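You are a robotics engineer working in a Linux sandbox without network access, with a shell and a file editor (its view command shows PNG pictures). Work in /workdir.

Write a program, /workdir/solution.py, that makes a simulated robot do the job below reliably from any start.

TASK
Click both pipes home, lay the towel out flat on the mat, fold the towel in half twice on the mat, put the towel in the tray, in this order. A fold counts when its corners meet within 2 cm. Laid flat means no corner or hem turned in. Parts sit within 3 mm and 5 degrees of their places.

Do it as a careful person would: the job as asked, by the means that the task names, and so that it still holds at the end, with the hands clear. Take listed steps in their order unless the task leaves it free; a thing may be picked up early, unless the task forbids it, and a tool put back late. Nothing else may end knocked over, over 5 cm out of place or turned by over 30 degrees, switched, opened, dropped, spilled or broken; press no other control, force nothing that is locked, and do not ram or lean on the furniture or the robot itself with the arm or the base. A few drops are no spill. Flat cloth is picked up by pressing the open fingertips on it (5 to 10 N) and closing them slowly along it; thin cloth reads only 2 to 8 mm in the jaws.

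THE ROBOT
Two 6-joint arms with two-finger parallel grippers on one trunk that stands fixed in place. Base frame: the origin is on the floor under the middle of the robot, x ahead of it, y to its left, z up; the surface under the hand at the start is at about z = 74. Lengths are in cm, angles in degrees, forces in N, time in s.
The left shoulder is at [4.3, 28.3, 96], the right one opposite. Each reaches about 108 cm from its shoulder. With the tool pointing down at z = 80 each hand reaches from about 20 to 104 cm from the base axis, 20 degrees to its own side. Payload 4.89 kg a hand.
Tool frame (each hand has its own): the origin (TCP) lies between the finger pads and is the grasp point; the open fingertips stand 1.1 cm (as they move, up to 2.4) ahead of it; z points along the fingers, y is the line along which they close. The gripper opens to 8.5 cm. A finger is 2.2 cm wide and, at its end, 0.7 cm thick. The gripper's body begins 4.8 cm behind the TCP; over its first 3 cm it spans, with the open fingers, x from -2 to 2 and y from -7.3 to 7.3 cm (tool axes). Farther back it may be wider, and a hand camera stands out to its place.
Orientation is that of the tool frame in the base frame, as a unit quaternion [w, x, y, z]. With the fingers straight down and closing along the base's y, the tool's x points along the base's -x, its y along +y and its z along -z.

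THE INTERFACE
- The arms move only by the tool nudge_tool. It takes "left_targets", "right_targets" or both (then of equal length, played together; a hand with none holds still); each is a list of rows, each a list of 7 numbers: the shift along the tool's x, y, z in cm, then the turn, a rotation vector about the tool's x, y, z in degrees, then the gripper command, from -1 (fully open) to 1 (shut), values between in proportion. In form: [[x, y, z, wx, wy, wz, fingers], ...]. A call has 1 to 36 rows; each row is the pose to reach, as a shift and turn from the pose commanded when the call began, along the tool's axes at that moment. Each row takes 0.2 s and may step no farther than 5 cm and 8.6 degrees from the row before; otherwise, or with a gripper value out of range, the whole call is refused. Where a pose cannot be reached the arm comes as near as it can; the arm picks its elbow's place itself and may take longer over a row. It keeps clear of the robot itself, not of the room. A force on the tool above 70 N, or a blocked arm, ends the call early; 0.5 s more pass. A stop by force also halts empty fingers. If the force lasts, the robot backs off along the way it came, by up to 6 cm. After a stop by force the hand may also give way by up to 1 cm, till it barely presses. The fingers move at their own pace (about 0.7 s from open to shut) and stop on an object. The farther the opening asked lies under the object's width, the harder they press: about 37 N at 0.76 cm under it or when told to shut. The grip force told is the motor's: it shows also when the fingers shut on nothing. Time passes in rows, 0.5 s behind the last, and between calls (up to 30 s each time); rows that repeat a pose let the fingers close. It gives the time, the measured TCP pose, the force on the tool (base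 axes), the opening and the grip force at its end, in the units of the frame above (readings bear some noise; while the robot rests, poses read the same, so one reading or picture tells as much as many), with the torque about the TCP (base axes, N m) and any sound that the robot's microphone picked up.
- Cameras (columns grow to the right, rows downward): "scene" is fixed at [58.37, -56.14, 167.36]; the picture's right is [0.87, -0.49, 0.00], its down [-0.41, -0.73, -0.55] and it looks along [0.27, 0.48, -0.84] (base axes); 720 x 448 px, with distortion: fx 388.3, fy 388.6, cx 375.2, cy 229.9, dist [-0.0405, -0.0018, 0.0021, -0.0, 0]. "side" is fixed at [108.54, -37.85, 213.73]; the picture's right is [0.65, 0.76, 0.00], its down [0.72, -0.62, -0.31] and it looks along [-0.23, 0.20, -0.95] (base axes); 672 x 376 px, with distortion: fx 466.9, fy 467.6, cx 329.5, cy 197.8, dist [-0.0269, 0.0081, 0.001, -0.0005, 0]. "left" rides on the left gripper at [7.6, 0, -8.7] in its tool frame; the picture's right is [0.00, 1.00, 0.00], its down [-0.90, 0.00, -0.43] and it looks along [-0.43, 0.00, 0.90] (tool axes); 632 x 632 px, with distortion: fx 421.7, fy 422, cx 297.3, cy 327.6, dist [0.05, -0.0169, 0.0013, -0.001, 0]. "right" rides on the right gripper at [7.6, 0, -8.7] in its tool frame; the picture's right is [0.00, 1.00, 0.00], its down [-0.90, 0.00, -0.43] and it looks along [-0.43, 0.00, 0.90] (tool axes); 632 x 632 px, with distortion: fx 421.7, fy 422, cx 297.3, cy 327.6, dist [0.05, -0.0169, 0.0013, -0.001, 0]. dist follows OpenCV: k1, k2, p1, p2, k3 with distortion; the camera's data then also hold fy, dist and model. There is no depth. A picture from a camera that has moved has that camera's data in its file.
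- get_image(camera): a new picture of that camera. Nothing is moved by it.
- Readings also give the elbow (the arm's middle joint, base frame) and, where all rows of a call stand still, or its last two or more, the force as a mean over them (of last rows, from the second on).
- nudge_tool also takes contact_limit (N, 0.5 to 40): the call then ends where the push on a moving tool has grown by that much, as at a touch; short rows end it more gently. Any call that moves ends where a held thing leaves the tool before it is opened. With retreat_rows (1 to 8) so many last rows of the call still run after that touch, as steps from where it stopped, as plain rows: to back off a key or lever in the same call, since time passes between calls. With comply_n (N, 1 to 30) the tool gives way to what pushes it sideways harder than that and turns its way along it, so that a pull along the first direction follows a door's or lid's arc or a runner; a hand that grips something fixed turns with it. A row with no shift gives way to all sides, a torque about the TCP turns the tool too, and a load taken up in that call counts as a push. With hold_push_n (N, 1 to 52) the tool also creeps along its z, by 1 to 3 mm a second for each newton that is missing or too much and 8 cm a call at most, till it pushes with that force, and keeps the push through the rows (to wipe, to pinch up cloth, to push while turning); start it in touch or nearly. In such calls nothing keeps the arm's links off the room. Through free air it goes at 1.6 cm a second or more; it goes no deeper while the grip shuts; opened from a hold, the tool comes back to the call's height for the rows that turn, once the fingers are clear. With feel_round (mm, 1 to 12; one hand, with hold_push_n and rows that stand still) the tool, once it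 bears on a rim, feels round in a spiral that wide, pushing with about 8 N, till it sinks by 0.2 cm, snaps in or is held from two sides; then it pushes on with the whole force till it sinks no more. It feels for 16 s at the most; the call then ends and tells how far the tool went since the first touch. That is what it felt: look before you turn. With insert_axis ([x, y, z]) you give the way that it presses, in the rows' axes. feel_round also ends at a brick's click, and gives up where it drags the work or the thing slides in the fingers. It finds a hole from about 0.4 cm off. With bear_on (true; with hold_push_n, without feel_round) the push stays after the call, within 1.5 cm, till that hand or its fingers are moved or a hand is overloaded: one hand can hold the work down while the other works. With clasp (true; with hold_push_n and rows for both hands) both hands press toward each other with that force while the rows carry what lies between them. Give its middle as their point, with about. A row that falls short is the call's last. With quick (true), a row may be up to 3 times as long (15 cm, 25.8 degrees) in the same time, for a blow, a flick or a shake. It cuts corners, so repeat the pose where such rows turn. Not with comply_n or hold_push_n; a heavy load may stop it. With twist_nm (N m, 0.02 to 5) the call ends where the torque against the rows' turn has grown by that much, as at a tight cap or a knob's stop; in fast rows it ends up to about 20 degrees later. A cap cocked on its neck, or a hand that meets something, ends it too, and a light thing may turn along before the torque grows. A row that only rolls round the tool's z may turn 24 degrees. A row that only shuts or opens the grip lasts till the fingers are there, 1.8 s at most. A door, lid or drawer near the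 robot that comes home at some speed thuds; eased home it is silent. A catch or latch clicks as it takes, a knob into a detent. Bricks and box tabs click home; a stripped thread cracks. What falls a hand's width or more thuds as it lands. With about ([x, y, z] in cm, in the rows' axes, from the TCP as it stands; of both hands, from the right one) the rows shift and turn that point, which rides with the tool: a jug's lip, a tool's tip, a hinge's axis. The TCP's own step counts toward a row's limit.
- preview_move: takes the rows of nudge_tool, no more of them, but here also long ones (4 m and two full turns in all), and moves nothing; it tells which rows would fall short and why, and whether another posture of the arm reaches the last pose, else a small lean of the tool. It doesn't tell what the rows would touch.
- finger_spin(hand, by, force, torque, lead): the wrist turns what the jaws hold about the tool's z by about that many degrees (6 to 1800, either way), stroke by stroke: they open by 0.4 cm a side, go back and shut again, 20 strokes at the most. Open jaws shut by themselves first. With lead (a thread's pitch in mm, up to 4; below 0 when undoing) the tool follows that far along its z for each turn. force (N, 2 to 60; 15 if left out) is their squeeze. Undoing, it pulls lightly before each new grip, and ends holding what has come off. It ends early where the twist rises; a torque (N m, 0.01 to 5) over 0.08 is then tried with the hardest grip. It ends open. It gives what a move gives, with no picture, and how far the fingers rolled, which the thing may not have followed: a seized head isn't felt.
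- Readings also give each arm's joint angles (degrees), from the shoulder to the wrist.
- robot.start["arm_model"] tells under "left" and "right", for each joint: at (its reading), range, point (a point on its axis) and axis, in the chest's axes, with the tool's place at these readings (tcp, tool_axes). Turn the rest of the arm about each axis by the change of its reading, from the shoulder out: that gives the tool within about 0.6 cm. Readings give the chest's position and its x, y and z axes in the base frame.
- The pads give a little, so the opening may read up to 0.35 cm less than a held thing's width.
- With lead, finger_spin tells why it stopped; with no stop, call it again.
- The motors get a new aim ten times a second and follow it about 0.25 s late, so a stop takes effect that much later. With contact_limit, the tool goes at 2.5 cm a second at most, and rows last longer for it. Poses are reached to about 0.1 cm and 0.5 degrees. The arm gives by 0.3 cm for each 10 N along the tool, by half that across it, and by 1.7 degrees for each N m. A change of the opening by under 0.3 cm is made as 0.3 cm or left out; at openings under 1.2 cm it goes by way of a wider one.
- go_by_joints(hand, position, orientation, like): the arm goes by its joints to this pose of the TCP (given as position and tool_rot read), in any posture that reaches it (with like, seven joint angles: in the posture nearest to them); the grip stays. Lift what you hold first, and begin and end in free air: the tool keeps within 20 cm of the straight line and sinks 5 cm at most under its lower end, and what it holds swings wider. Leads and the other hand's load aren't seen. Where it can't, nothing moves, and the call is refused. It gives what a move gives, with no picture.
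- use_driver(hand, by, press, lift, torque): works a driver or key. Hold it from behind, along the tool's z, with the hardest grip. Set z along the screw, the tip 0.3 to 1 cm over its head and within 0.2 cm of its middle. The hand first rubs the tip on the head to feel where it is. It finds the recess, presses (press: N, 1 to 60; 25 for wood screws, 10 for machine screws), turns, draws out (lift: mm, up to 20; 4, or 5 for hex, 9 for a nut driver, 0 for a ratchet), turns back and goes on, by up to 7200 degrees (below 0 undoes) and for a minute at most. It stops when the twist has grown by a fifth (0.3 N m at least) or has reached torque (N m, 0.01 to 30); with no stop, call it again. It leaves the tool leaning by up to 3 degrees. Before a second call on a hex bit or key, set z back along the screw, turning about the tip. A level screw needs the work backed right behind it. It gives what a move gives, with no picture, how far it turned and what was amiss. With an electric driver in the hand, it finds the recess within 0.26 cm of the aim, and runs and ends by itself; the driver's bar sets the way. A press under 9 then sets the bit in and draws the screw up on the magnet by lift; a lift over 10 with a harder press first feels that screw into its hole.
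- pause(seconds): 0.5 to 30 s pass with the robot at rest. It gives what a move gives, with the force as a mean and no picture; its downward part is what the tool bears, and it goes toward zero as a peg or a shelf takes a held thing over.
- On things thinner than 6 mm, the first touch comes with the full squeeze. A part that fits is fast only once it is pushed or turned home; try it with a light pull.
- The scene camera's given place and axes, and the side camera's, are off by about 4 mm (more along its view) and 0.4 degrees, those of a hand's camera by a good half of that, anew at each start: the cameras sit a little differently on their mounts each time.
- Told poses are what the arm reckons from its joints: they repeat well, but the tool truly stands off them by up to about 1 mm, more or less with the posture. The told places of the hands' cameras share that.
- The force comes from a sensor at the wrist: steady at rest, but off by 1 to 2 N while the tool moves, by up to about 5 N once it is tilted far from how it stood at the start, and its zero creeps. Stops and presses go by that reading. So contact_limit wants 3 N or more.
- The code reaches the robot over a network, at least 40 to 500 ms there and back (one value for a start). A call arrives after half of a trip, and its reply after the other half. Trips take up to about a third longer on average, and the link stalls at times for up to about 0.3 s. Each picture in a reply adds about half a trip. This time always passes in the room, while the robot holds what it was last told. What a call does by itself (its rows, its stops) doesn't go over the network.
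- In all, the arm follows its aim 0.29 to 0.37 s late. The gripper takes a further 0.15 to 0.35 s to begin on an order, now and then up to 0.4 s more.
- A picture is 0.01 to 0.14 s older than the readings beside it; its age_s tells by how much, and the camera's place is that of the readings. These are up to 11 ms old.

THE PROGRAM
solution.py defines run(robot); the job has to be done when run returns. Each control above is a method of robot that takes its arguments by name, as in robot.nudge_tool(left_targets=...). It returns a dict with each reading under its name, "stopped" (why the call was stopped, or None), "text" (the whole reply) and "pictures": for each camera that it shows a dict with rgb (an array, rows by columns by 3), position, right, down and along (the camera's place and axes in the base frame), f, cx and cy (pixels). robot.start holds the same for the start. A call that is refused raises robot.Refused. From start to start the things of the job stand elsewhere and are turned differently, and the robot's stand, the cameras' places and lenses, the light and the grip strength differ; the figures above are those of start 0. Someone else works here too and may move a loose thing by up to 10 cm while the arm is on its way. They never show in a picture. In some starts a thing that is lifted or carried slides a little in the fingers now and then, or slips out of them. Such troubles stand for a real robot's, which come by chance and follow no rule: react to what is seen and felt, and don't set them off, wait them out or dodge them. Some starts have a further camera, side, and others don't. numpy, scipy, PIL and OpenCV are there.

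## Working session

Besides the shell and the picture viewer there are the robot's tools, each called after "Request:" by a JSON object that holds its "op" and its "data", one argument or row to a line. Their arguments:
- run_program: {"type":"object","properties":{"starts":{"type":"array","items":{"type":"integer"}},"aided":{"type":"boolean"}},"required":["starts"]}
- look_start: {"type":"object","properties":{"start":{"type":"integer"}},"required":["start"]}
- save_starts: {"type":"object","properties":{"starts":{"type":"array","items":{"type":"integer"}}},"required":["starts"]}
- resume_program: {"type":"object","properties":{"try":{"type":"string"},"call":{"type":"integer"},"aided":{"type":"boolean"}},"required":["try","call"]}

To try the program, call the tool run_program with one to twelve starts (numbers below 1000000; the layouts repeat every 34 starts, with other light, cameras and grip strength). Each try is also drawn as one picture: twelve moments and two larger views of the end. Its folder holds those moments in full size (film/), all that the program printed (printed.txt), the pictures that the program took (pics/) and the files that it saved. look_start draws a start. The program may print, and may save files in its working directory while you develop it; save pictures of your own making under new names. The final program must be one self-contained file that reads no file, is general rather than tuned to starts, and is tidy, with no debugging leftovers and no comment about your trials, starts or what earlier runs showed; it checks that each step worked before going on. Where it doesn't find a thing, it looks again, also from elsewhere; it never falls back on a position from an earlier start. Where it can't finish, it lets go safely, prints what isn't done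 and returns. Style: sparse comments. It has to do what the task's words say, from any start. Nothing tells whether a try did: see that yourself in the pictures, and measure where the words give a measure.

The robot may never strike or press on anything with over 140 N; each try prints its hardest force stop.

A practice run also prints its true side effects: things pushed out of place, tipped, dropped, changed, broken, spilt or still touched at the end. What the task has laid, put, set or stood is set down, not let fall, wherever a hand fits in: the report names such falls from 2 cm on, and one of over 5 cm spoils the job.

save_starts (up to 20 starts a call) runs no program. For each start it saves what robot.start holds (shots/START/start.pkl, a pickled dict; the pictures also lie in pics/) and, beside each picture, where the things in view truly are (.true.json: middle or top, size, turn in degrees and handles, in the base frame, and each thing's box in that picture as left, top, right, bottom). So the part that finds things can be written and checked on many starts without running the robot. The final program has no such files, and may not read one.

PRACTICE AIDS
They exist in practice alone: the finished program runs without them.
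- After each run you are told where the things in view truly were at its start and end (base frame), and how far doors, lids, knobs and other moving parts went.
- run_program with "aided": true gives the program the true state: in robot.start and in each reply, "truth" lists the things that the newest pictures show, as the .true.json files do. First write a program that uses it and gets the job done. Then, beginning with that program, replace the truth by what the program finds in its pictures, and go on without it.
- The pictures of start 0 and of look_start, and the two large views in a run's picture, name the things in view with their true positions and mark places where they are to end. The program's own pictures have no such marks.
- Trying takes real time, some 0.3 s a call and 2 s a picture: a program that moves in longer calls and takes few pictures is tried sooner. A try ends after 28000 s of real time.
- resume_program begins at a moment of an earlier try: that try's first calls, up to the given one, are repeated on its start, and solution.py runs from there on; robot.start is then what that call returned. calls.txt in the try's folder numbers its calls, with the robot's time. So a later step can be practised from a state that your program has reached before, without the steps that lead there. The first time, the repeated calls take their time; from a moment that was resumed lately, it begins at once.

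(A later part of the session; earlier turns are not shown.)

```bash
cd /workdir; cat src/e_towel.py
```

```text
# ---------------------------------------------------------------- towel

HEAP, FLAT, STRIP, SQUARE, STOWED = range(5)


def pair(middle, z, angle, span, pitch=(0, 0), lean=0., gap=0.):
    """Two hands on a line square to `angle`, closing along `angle`, their fingers pointing `lean` degrees that way."""
    poses = {}
    for hand, inward in zip(HANDS, pitch):
        tip = at_height(middle + SIDE[hand] * heading(angle + 90) * span / 2, z)
        poses[hand] = Pose.down(tip, angle - 90 * SIDE[hand], inward, gap).but(lean=lean * heading(angle))
    return poses


def reachable(poses):
    return {hand: in_reach(hand, pose) for hand, pose in poses.items()}


class Folder(Worker):
    CORNER_GAP, FROM_HEM, FROM_SIDE = 2.7, 1.7, 2.0
    INSET, RADIUS = 2.2, 11.4
    EMPTY_HANDED = ((0, 0), (0, 12), (0, -12), (10, 0), (-10, 0))
    PAST_TOWEL = ((9, -14), (9, -22), (9, -6), (2, -14), (14, -14))

    def __init__(self, arms, eyes):
        super().__init__(arms, eyes)
        self.mat = self.brink = self.shape = self.basin = None
        self.stage, self.overhangs = HEAP, np.array([2.35, 1.9, 2.7])

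    # ---- looking

    def look_over(self, place, height=108, z=MAT + .2):
        arms = self.arms
        hand = 'left' if self.mat is None or place[1] > 12 else 'right'
        if self.eyes.dazzled(hand) and abs(place[1]) < 15:
            hand = OTHER[hand]
        arms.lift_clear(84)
        arms.move({hand: in_reach(hand, Pose.down(at_height(place - (4.5, 0), height))), OTHER[hand]: PARK[OTHER[hand]]}, rest=2)
        view = self.eyes.look(hand)
        if view and self.mat is None:
            self.mat = find_mat(view)
        return view and find_towel(view, z, self.basin, self.brink)

    def sight_brink(self):
        for offset in (0, -10, 10):
            pose = Pose.down(at_height(self.mat + (-MAT_SIZE / 2 + 11, offset), 100))
            self.brink = self.brink or find_brink(self.view_from('right', pose), self.mat)
        print('# brink', self.brink)

    def survey(self):
        """Finds the mat and the towel's outline; tells whether both are in sight."""
        first = np.array([79., 0.]) if self.mat is None else self.mat
        for offset in ((0, 0), (0, 30), (0, -25), (-12, 15), (10, 15), (0, 50)):
            shape = self.look_over(first + offset)
            for _ in range(2):
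                if shape and not (shape.whole and length(shape.middle - shape.view.hand.tip[:2]) < 14):
                    shape = self.look_over(shape.middle + (2, 0), 104, MAT)
            if shape and self.mat is not None:
                self.shape = shape
                return True
        return False

    def measure(self, long, short, slack):
        """The towel's corners if it lies as a rectangle of this size, else None."""
        quad = self.shape.quad()
        sides, strays = sides_of(quad), self.shape.strays(quad)
        print('measure', np.round(quad, 1).tolist(), 'sides', np.round(sides, 1), 'diag', round(length(quad[0] - quad[2]), 1),
              round(length(quad[1] - quad[3]), 1), 'strays', np.round(strays, 1), 'area', round(self.shape.area))
        wanted = np.array([long, short] * 2 if sides[0] > sides[1] else [short, long] * 2)
        return quad if np.abs(sides - wanted).max() < slack and max(strays) < slack else None

    def ready(self, long, short, slack):
        """The same, if it also lies on the mat with its long side ahead."""
        quad = self.measure(long, short, slack)
        if quad is None or np.abs(quad - self.mat).max() > MAT_SIZE / 2 - .5:
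            return None
        ahead = quad[2] - quad[1]
        return quad if abs(length(ahead) - long) < slack and abs(angle_of(ahead)) < 30 else None

    # ---- handling cloth

    def holds(self, hands=HANDS):
        return all(self.arms.width(hand) > .08 for hand in hands)

    def press(self, poses, newtons, **options):
        arms = self.arms
        arms.move(each(poses, shift=(0, 0, 5)), each(poses, shift=(0, 0, 1.8)), rest=0)
        for _ in range(2):
            arms.move(each(poses, shift=(0, 0, -1)), step=.5, rest=0, contact_limit=4)
            if all(arms.pose[hand].tip[2] < pose.tip[2] + 1 for hand, pose in poses.items()):
                break
        arms.push(poses, newtons, **options)

    def pinch(self, poses, newtons, way=np.zeros(2), tilt=0., lift=1.6 * UP):
        """Presses the open fingertips on the cloth and shuts them. With `way`, the finger on that side stays put
        and pins the cloth, while the hand tilts so that the other one sweeps every layer up from the mat."""
        arms = self.arms
        self.press(poses, newtons)
        gap = max(pose.gap for pose in poses.values())
        steps = [(g, gap - max(g, .6)) for g in [*np.arange(gap - .35, 1.25, -.35), 0, 0, 0, 0]]
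        rows = {hand: [arms.pose[hand].but(gap=g, shift=at_height(shut / 2 * way, 0), lean=tilt * shut / (gap - .6) * way)
                       for g, shut in steps] for hand in poses}
        arms.play(rows, hold_push_n=newtons, insert_axis=arms.downward(poses))
        lifted = arms.move({hand: arms.pose[hand].but(shift=lift, gap=0) for hand in poses}, step=.9)
        for hand in poses:
            arms.adopt(hand)
        arms.show('pinched')
        return lifted and self.holds(poses)

    def let_go(self, gap, hands=HANDS):
        """Opens the jaws and draws the fingers out along their length."""
        arms = self.arms
        arms.move({hand: arms.pose[hand].but(gap=gap) for hand in hands}, rest=1)
        arms.move(reachable({hand: arms.pose[hand].but(shift=-4.5 * arms.pose[hand].along) for hand in hands}), step=2.5, rest=0)

    def carry(self, *way, **options):
        arms, way, hand = self.arms, [reachable(poses) for poses in way], min(way[0])
        if not arms.move(*way, **options) and self.holds(way[0]):
            reached = np.argmin([length(poses[hand].tip - arms.pose[hand].tip) for poses in way])
            arms.move(*way[reached:], **options)
        arms.show('carried')
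        return self.holds(way[0])

    def drag_down(self, start, travel, angle, span, pitch, leg, floor, lean):
        """Lowers the hanging cloth so that its hem touches first and is drawn out flat behind the hands."""
        course = ((0, leg + .3, 25), (.43, leg - 1.3, 25), (.67, .62 * leg, 28), (.86, 3.6, .85 * lean), (1, 1.4, lean))
        return self.carry(*[pair(start - share * travel * heading(angle), floor + rise, angle, span, pitch, slant)
                            for share, rise, slant in course], step=2.2)

    def draw_across(self, hand):
        """Lifts the towel by one hand till it hangs free and draws it out across the mat."""
        arms, way = self.arms, np.array([0., SIDE[hand]])
        arms.lift_clear(84)
        arms.move({hand: in_reach(hand, arms.pose[hand].but(tip=at_height(arms.pose[hand].tip[:2], 104))),
                   OTHER[hand]: PARK[OTHER[hand]]}, step=3, rest=0)
        start = self.mat + (-1, 5) - 17 * way
        course = ((6, 41, 0), (0, 41, 0), (0, 37, 5), (14, 24, 15), (28, 10, 25), (36, 3.5, 25), (38, 1.8, 15))
        self.carry(*[{hand: Pose.down(at_height(start + ahead * way, MAT + rise), gap=0).but(lean=-lean * way)}
                     for ahead, rise, lean in course], step=3)
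        self.let_go(5, [hand])

    def put_down(self):
        """Lays down whatever the hands still hold of the towel."""
        arms = self.arms
        shut = [hand for hand in HANDS if arms.pose[hand].gap == 0]
        holding = [hand for hand in shut if self.holds([hand])]
        if empty := [hand for hand in shut if hand not in holding]:
            self.let_go(3, empty)
        if len(holding) == 1 and arms.pose[holding[0]].tip[2] > MAT + 6:
            self.draw_across(holding[0])
        elif holding:
            low = {hand: arms.pose[hand].but(tip=at_height(arms.pose[hand].tip[:2], MAT + 1.5)) for hand in holding}
            arms.move(reachable(low), step=2, contact_limit=8)
            self.let_go(3, holding)

    # ---- laying out

    def corner_pose(self, hand, corner):
        hem, side = corner.edge[hand], corner.edge[OTHER[hand]]
        tip = at_height(corner.at + self.FROM_HEM * side + self.FROM_SIDE * hem, TABLE + .2)
        options = [Pose.down(tip, angle_of(side), pitch, self.CORNER_GAP) for pitch in range(22, 42, 3)]
        usable = [p for p in options if spare_reach(hand, p.raised(6)) > 1.5 and abs(angle_of(side)) < 135]
        return usable[0] if usable else None

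    def sight_corner(self, hand, corner):
        """Hovers over the corner and finds it again from close by."""
        for _ in range(3):
            pose = self.corner_pose(hand, corner)
            if pose is None:
                return None
            side = corner.edge[OTHER[hand]]
            hover = in_reach(hand, pose.but(shift=at_height(4 * side, 9), gap=WIDE, lean=-12 * side))
            self.arms.go(hand, hover)
            shape = find_towel(self.eyes.look(hand), TABLE + .3, self.basin, self.brink)
            alike = [c for c in (shape.corners() if shape else []) if c.edge[hand] @ corner.edge[hand] > .6]
            seen = min(alike, key=lambda c: length(c.at - corner.at), default=None)
            print(' corner', hand, corner.at.round(1), seen and (seen.at.round(1), round(angle_of(seen.edge[OTHER[hand]])), seen.run))
            if seen is None or length(seen.at - corner.at) > 5:
                return None
            moved, corner = length(seen.at - corner.at), seen
            if moved < 1.5:
                break
        return corner

    def take_corner(self, hand, corner):
        for _ in range(2):
            corner = corner and self.sight_corner(hand, corner)
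            pose = corner and self.corner_pose(hand, corner)
            if not pose:
                return False
            if self.pinch({hand: pose}, 7):
                return True
        return False

    def open_pleat(self, hand, corner):
        """Holds the corner down while the other hand draws the hem tight."""
        arms, other = self.arms, OTHER[hand]
        hem, side = corner.edge[hand], corner.edge[other]
        spot = corner.at + 1.3 * side + hem
        held = arms.pose[other]
        out = lambda distance: in_reach(other, held.but(tip=at_height(spot + distance * hem, TABLE + 4)))
        self.press({hand: in_reach(hand, Pose.down(at_height(spot, TABLE + .1), angle_of(side), 0, 0))}, 7, bear_on=True)
        arms.go(other, held.raised(2.5), out(TOWEL - 9.5), step=2, rest=0)
        arms.go(other, out(TOWEL - 2), step=.5, rest=0, contact_limit=3)
        arms.show('taut')
        arms.go(other, arms.pose[other].but(shift=at_height(-2 * hem, -1.5)), rest=0)
        arms.go(hand, arms.pose[hand].raised(3), step=1.5, rest=0)

    def hang(self, x, z, pitch, span):
        return {hand: Pose.down((self.mat[0] + x, self.mat[1] + SIDE[hand] * span / 2, z), 0, pitch, 0) for hand in HANDS}

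    def spread(self, corners):
        """Takes the towel by two neighbouring corners and draws it out on the mat."""
        arms = self.arms
        first, second = sorted(HANDS, key=lambda hand: -min(corners[hand].run[hand], 7) + .1 * SIDE[hand])
        arms.move({second: PARK[second], first: arms.pose[first].but(tip=at_height(
            corners[first].at + (-6, 12 * SIDE[first]), 94))}, rest=0)
        if not self.take_corner(first, corners[first]):
            return False
        corner = corners[second]
        if corner.run[second] < 5.5:
            corner = self.sight_corner(second, corner)
            if corner:
                self.open_pleat(second, corner)
        if not self.take_corner(second, corner):
            return False
        top = MAT + TOWEL + 2.7
        span = TOWEL - 2 * self.FROM_SIDE - self.CORNER_GAP - 2
        if not self.carry(each(arms.pose, shift=(0, -2, 13)), self.hang(1, top, 30, span), step=3):
            return False
        arms.move(reachable(self.hang(1, top, 30, span + 7)), step=.25, rest=0, contact_limit=3)
        span = length(arms.pose['left'].tip - arms.pose['right'].tip) - .8
        print('span', round(span, 1))
        if not (self.carry(self.hang(18, top - 1, 35, span), step=3, rest=3) and self.carry(
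                self.hang(15, top - 6, 30, span), self.hang(-5, MAT + 8.7, 25, span), self.hang(-10, MAT + 2.2, 25, span),
                self.hang(-11.5, MAT + 1.1, 25, span), step=2.5, rest=0)):
            return False
        arms.move(self.hang(-12, MAT + .2, 25, span - .6), step=.5, rest=0, contact_limit=3)
        arms.push(HANDS, 5)
        rows = {hand: [arms.pose[hand].but(gap=gap, shift=(0, SIDE[hand] * gap * .55, 0))
                       for gap in (1.3, 1.3, 1.65, 2, 2.35, 2.7, 3.05, 3.4)] for hand in HANDS}
        arms.play(rows, hold_push_n=5, insert_axis=arms.downward(HANDS))
        arms.move(each(arms.pose, shift=(0, 0, 2)), step=.7, rest=0)
        return True

    def stretch(self, quad, index):
        """Presses two opposite corners and draws them apart till the diagonal has its length."""
        ends = dict(zip(HANDS, sorted(quad[[index, index + 2]], key=lambda c: -c[1])))
        way = unit(ends['left'] - ends['right'])
        pull = float(np.clip((TOWEL * 2 ** .5 + .9 - length(ends['left'] - ends['right'])) / 2, .5, 1.6))
        poses = reachable({hand: Pose.down(at_height(end - SIDE[hand] * 1.7 * way, MAT + .1), wrap(angle_of(way) + 90, 180), 0, 0)
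                           for hand, end in ends.items()})
        self.arms.move(reachable(each(poses, shift=(0, 0, 12))), rest=0)
        self.press(poses, 4)
        apart = {hand: pose.but(shift=at_height(SIDE[hand] * pull * way, 0)) for hand, pose in self.arms.pose.items()}
        self.arms.move(apart, step=.25, hold_push_n=4, insert_axis=self.arms.downward(HANDS))
        self.arms.show('stretched')
        self.arms.move(each(self.arms.pose, shift=(0, 0, 2)), step=.7, rest=0)

    def smooth(self):
        """Squares up a towel that lies open; gives its corners once it is flat."""
        for tries_left in (2, 1, 0):
            quad = self.measure(TOWEL, TOWEL, 2.5)
            if quad is None:
                return None
            diagonals = [length(quad[i] - quad[i + 2]) for i in (0, 1)]
            if not tries_left or (abs(diagonals[0] - diagonals[1]) < .7 and self.shape.strays(quad)[0] < .9):
                break
            self.stretch(quad, int(np.argmin(diagonals)))
            if not self.survey():
                return None
        return self.ready(TOWEL, TOWEL, 1.4)

    def shake_out(self, attempt):
        """Pinches the towel near a corner, or else near its edge, and draws it across the mat."""
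        shape = self.shape
        spots = [(c.at, unit(c.edge['left'] + c.edge['right'])) for c in sorted(shape.corners(), key=lambda c: c.doubt)]
        tips = sorted(shape.points[::40], key=lambda p: -length(p - shape.middle))[:3]
        spots = [(at, way) for at, way in spots + [(p, unit(shape.middle - p)) for p in tips] if 58 < at[0] < 98]
        at, way = spots[attempt % min(len(spots), 3)] if spots else (shape.middle, heading(0))
        self.pull_out(at + 3.3 * way, wrap(angle_of(way), 180), TABLE + .3)

    def pull_out(self, spot, yaw, z):
        hand = 'left' if spot[1] > self.mat[1] else 'right'
        pose = in_reach(hand, Pose.down(at_height(spot, z), yaw, 0, 3.2))
        self.arms.move({hand: in_reach(hand, pose.raised(16)), OTHER[hand]: PARK[OTHER[hand]]}, rest=0)
        if self.pinch({hand: pose}, 7):
            self.draw_across(hand)

    def lay_out(self, attempt):
        pairs = [p for p in self.shape.neighbours() if all(self.corner_pose(hand, p[hand]) for hand in HANDS)]
        print('# lay out', attempt, 'pairs', len(pairs), 'area', round(self.shape.area))
        if attempt > 2:
            raise GiveUp('no recovery yet')
        if pairs:
            self.spread(pairs[0])
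        else:
            self.shake_out(attempt)

    # ---- folding

    def lies_as(self, quad):
        """Whether the outline near the right hand is still where it was."""
        view, near = self.eyes.look('right'), self.arms.pose['right'].tip[:2]
        border = [(a + share * (b - a), left_of(unit(b - a))) for a, b in zip(quad, np.roll(quad, -1, 0))
                  for share in np.linspace(.1, .9, 17)]
        wrong = [view.sample(view.shows[colour], [at_height(point + depth * inward, MAT) for point, inward in border
                                                 if length(point - near) < 12] or [at_height(near, MAT)])
                 for colour, depth in (('mat', 1), ('white', -1.2))]
        print('lies_as', [(int(np.nansum(w)), int(np.isfinite(w).sum())) for w in wrong])
        return np.nansum(wrong) <= .1 * np.isfinite(wrong).sum()

    def approach(self, quad, poses):
        wide = {hand: pose.but(shift=at_height(4 * unit(pose.tip[:2] - poses[OTHER[hand]].tip[:2]), 13)) for hand, pose in poses.items()}
        self.arms.move(reachable(wide), reachable(each(poses, shift=(0, 0, 6))))
        return self.lies_as(quad)

    def held_span(self):
        return length(self.arms.pose['left'].tip - self.arms.pose['right'].tip)

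    def fold_once(self, quad):
        """Pinches the middle line, lifts it till both halves hang and lays them down as a strip that points ahead."""
        left, right = (quad[0] + quad[3]) / 2, (quad[1] + quad[2]) / 2
        middle, angle, gap = (left + right) / 2, angle_of(left - right) - 90.5, 4
        poses = pair(middle, MAT + .1, angle, length(left - right) - 4, gap=gap)
        if not (self.approach(quad, poses) and self.pinch(poses, 7)):
            return
        span, leg = self.held_span(), (TOWEL - gap) / 2
        start = self.mat + (-1.7, -16.5)
        turning = [pair(middle + share * (start - middle), MAT + leg + 3, angle - share * (90 + angle), span, lean=28 * share)
                   for share in np.linspace(0, 1, 5)]
        if self.carry(*turning, step=2.2, rest=2) and self.drag_down(start, 20, -90, span, (0, 0), leg, MAT, 42):
            self.let_go(1.5)

    def slide(self, spot, way, goal):
        """Presses on the strip and slides it, turning `way` square to the table's edge."""
        arms = self.arms
        self.press({'right': Pose.down(at_height(spot, MAT + .2), angle_of(way), 0, 6)}, 4)
        slid = Pose.down(at_height(goal, arms.pose['right'].tip[2]), angle_of(self.brink[1]), 0, 6)
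        arms.go('right', slid, step=.7, hold_push_n=4, insert_axis=arms.downward(['right']))
        arms.go('right', arms.pose['right'].raised(2), step=1, rest=0)

    def slide_to_brink(self, quad):
        """Slides the strip till its near end stands out over the table's front edge."""
        (brink, inward), way = self.brink, left_of(unit(quad[1] - quad[0]))
        spot = quad[:2].mean(0) + 9 * way
        self.arms.go('right', Pose.down(at_height(spot, MAT + 10), angle_of(way), 0, 6))
        if self.lies_as(quad):
            self.slide(spot, way, spot + (9 - self.overhangs[0] - (spot - brink) @ inward) * inward)

    def overhanging(self):
        """The corners of the strip if it lies ready at the table's edge, else None."""
        quad, (brink, inward) = self.measure(TOWEL - self.overhangs[0] - BRINK_MARGIN, TOWEL / 2, 1.3), self.brink
        return None if quad is None or np.abs((quad[:2] - brink) @ inward).max() > BRINK_MARGIN + .6 else quad

    def take_end(self, middle, span):
        """Lifts the drooping end with the lower fingers, shuts on both layers and turns the hands upright."""
        arms, inward = self.arms, self.brink[1]

        def lower_finger(ahead, rise, gap, lean=68):
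            ahead, rise = np.array([ahead, rise]) + gap / 2 * heading(lean)
            return pair(middle + ahead * inward, TABLE + rise, angle_of(inward), span, (22, 18), lean, gap)

        apart = pair(middle, 92, angle_of(inward), 36, (20, 20), 0, 5)
        arms.move(apart, lower_finger(-7, 6, 5, 45), lower_finger(-5, -2.9, 5), rest=0)
        arms.move(lower_finger(-.55, -2.9, 5), step=1, rest=0, contact_limit=5)
        arms.show('at brink')
        course = ((-.65, -1.4, 4), (-1.2, .1, 3), (-1, .9, 2.4), (-.3, .9, 2), (-.3, .9, 0))
        arms.move(*[lower_finger(*place) for place in course], rows=3, rest=3)
        arms.show('pinched')
        self.eyes.look('left')
        if self.holds():
            return self.carry(lower_finger(2.3, 4, 0, 50), lower_finger(7, 8, 0, 20), step=1.8, rest=0)
        arms.move(lower_finger(-.3, .9, 3), lower_finger(-5, .9, 3), lower_finger(-6, 12, 4, 30), apart)
        arms.move({'left': PARK['left'], 'right': Pose.down(at_height(middle + 7 * inward, MAT + 10), angle_of(inward), 0, 6)})
        self.slide(middle + 7 * inward, inward, middle + (7 + self.overhangs[0] - self.overhangs[1]) * inward)
        self.overhangs = np.roll(self.overhangs, -1)
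        return False

    def fold_again(self, quad):
        """Takes the overhanging end of the strip and lays it over onto the far end, again if it lands amiss."""
        (brink, inward), near, corner = self.brink, quad[:2].mean(0), quad[2]
        way, across = unit(quad[2:].mean(0) - near), unit(quad[3] - quad[2])
        span, radius = length(quad[0] - quad[1]) - 2 * self.INSET, self.RADIUS
        if not self.take_end(near - (near - brink) @ inward * inward, span):
            return

        def over(elevation, lean):
            ahead, rise = radius * heading(elevation) if elevation else (radius + .5, 2)
            middle = corner + (ahead - TOWEL / 2) * way + (self.INSET - .2 + span / 2) * across
            return pair(middle, MAT + rise, angle_of(across) - 90, span, (24, 14), lean)

        for tries_left in (1, 0):
            if not self.carry(over(83, 0), step=1.8):
                return
            corner = self.corner_near(self.eyes.look('right'), corner, way, across)
            if not self.carry(over(50, -6), over(29, -10), over(0, -12), step=1.5):
                return
            view = self.eyes.look('right')
            overshoot = self.overshoot(view, self.corner_near(view, corner, way, across), way, across)
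            print('# excess', round(overshoot, 2), 'radius', round(radius, 2), 'back', round(radius, 2))
            if abs(overshoot) < 1 or not tries_left:
                break
            self.carry(over(29, -10), over(50, -6), step=1.8, rest=0)
            radius -= float(np.clip(overshoot, -2, 2))
        self.unhand(way, 3)

    def corner_near(self, view, corner, way, across):
        corner = corner - way * self.edge_shift(view, corner, across, -way, np.arange(1.5, 5, .4))
        return corner + across * self.edge_shift(view, corner, -way, across, np.arange(.7, 2.3, .3))

    def overshoot(self, view, corner, way, across):
        """How far the flap reaches past the far corner, by the blue line that crosses its middle."""
        offsets, found = np.arange(-3.5, 3.5, .05), []
        for distance in np.arange(1.5, 5, .5):
            places = [at_height(corner + (offset - TOWEL / 4) * way + distance * across, MAT + 1.1) for offset in offsets]
            blueness = view.sample(view.tint[..., 1], places)
            blueness = gaussian_filter1d(np.nan_to_num(blueness - np.median(blueness[np.isfinite(blueness)])), 4)
            if blueness.max() > .05:
                found.append(offsets[blueness.argmax()] - .5)
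        print('# line', np.round(found, 1))
        return float(np.median(found)) if len(found) > 3 and np.std(found) < .6 else 0.

    def unhand(self, way, gap):
        """Opens the jaws toward `way`, so that the hem between them falls flat on that side."""
        arms = self.arms
        arms.move(each(arms.pose, gap=gap, shift=at_height((gap / 2 - .3) * way, 0)), rows=4, rest=2)
        arms.move(*[reachable(each(arms.pose, shift=at_height(ahead * way, rise))) for ahead, rise in ((.5, 2.5), (-2, 9))], step=1.5, rest=0)

    def edge_shift(self, view, corner, along, inward, distances):
        """How far an edge has moved inward, close to its corner."""
        depths, shifts = np.arange(-3.5, 3, .05), []
        for distance in distances:
            places = [at_height(corner + distance * along + depth * inward, MAT + .5) for depth in depths]
            cloth = view.sample(view.shows['white'] | view.shows['blue'], places)
            first = np.argmax(cloth == 1)
            if first > 3 and cloth[first - 3] == 0:
                shifts.append(depths[first])
        print('# shift', np.round(shifts, 1))
        return float(np.median(shifts)) if len(shifts) > 2 else 0.

    def top_offset(self, quad):
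        """How far the top layer's free corner lies from the outline's."""
        middle, angle, shown = self.shape.view.cross(quad.mean(0), MAT + .6)
        offset = middle + TOWEL / 4 * (heading(angle) - heading(angle + 90)) - quad[2]
        print('# top', offset.round(1), angle, round(shown, 2))
        return length(offset) if shown > .88 else 0 if self.shape.burnt > .3 else np.inf

    # ---- putting away

    def sight_basin(self, offsets):
        """Finds the tray's basin by its two pipes."""
        arms = self.arms
        for offset in offsets:
            pose = Pose.down(at_height(self.basin[0] + offset, 101), gap=arms.pose['right'].gap)
            arms.move({'left': PARK['left'], 'right': in_reach('right', pose)}, step=3, rest=2)
            view = self.eyes.look('right')
            basin = view.basin()
            print('# basin', basin and np.round([*basin[0], basin[1]], 1))
            if basin:
                self.basin = basin
                return view
        raise GiveUp('the tray is not in sight')

    def over_basin(self, across, rise, lean=0., gap=0.):
        middle, angle = self.basin
        tip = at_height(middle + 1.3 * heading(angle) + across * heading(angle + 90), TRAY_FLOOR + rise)
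        return {'right': Pose.down(tip, angle, 0, gap).but(lean=lean * heading(angle + 90))}

    def tray_unmoved(self):
        middle, angle = self.basin
        pipe = middle + SOCKETS_TO_BASIN * heading(angle) - SOCKET_SPACING / 2 * heading(angle + 90)
        return nearest(self.eyes.look('right').pipes(), pipe, 1.2) is not None

    def stow(self, quad):
        """Takes the folded towel by its open side and lays it in the tray; tells whether it got there."""
        arms, over, depth, gap = self.arms, self.over_basin, 4.8, 5.5
        self.sight_basin(self.EMPTY_HANDED)
        ahead = unit(quad[2] - quad[1])
        way, leg = left_of(ahead), TOWEL / 2 - depth + .5
        grip = Pose.down(at_height(quad[1:3].mean(0) + ahead + (depth - gap / 2) * way, MAT + .1), angle_of(ahead), 0, gap).but(lean=4 * way)
        arms.go('right', in_reach('right', grip.raised(14)), in_reach('right', grip.raised(8)))
        if not (self.lies_as(quad) and self.pinch({'right': grip}, 12, way, 4, at_height(2 * way, 4))
                and self.carry({'right': arms.pose['right'].but(shift=at_height(5 * way, 15))}, step=2.2, rest=0)):
            return False
        for looks_left in (2, 1, 0):
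            if not self.carry(over(8, 19), over(8, leg + 7), step=2.5, rest=3):
                return False
            if not looks_left or self.tray_unmoved():
                break
            self.sight_basin(self.PAST_TOWEL)
        self.carry(over(8, leg + .5, 5), over(4.5, leg - 1, 15), over(1, .62 * leg, 20), over(-2.4, 3, 15), over(-3.3, 1.8, 10), step=1.5)
        arms.move(over(-3.3, 1.8, 10, 6), rest=3)
        arms.move(over(-3.8, 5, 10, 6), over(-3.8, 10, 5, 6), step=1.5, rest=0)
        return True

    def lies_in_tray(self):
        view = self.sight_basin(self.EMPTY_HANDED)
        basin, angle = self.basin
        middle, _, shown = view.cross(basin, TRAY_FLOOR + .6)
        offset = np.abs([(middle - basin) @ heading(angle + side) for side in (0, 90)])
        print('# in tray', offset.round(1), round(shown, 2))
        return self.eyes.dazzled('right') or (shown > .8 and offset.max() < 4)

    # ---- the steps in their order

    def advance(self, attempt):
        """Does the next step for the towel as it is seen to lie; starts over where a step has come undone."""
        if self.stage >= STRIP and (quad := self.ready(TOWEL / 2, TOWEL / 2, 2.2)) is not None and self.top_offset(quad) < 2.2:
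            self.stage = SQUARE
            if self.stow(quad) and self.lies_in_tray():
                self.stage = STOWED
        elif self.stage >= FLAT and (quad := self.ready(TOWEL, TOWEL / 2, 1.6)) is not None:
            self.stage = STRIP
            self.slide_to_brink(quad)
        elif self.stage >= STRIP and (quad := self.overhanging()) is not None:
            self.fold_again(quad)
        elif (quad := self.smooth()) is not None:
            self.stage = FLAT
            self.fold_once(quad)
        else:
            self.stage = HEAP
            self.lay_out(attempt)

    def run(self, basin):
        self.basin, unseen = basin, 0
        for attempt in range(9):
            if self.survey():
                self.advance(attempt)
            elif self.stage == SQUARE and (unseen := unseen + 1) < 4:
                self.pull_out(self.basin[0] + 3 * heading(120 * unseen), 0, TRAY_FLOOR + .2)
            else:
                raise GiveUp('the towel or the mat is not in sight')
            if self.stage == STOWED:
                return
            self.put_down()
        raise GiveUp('the towel does not come to lie as it should')
```

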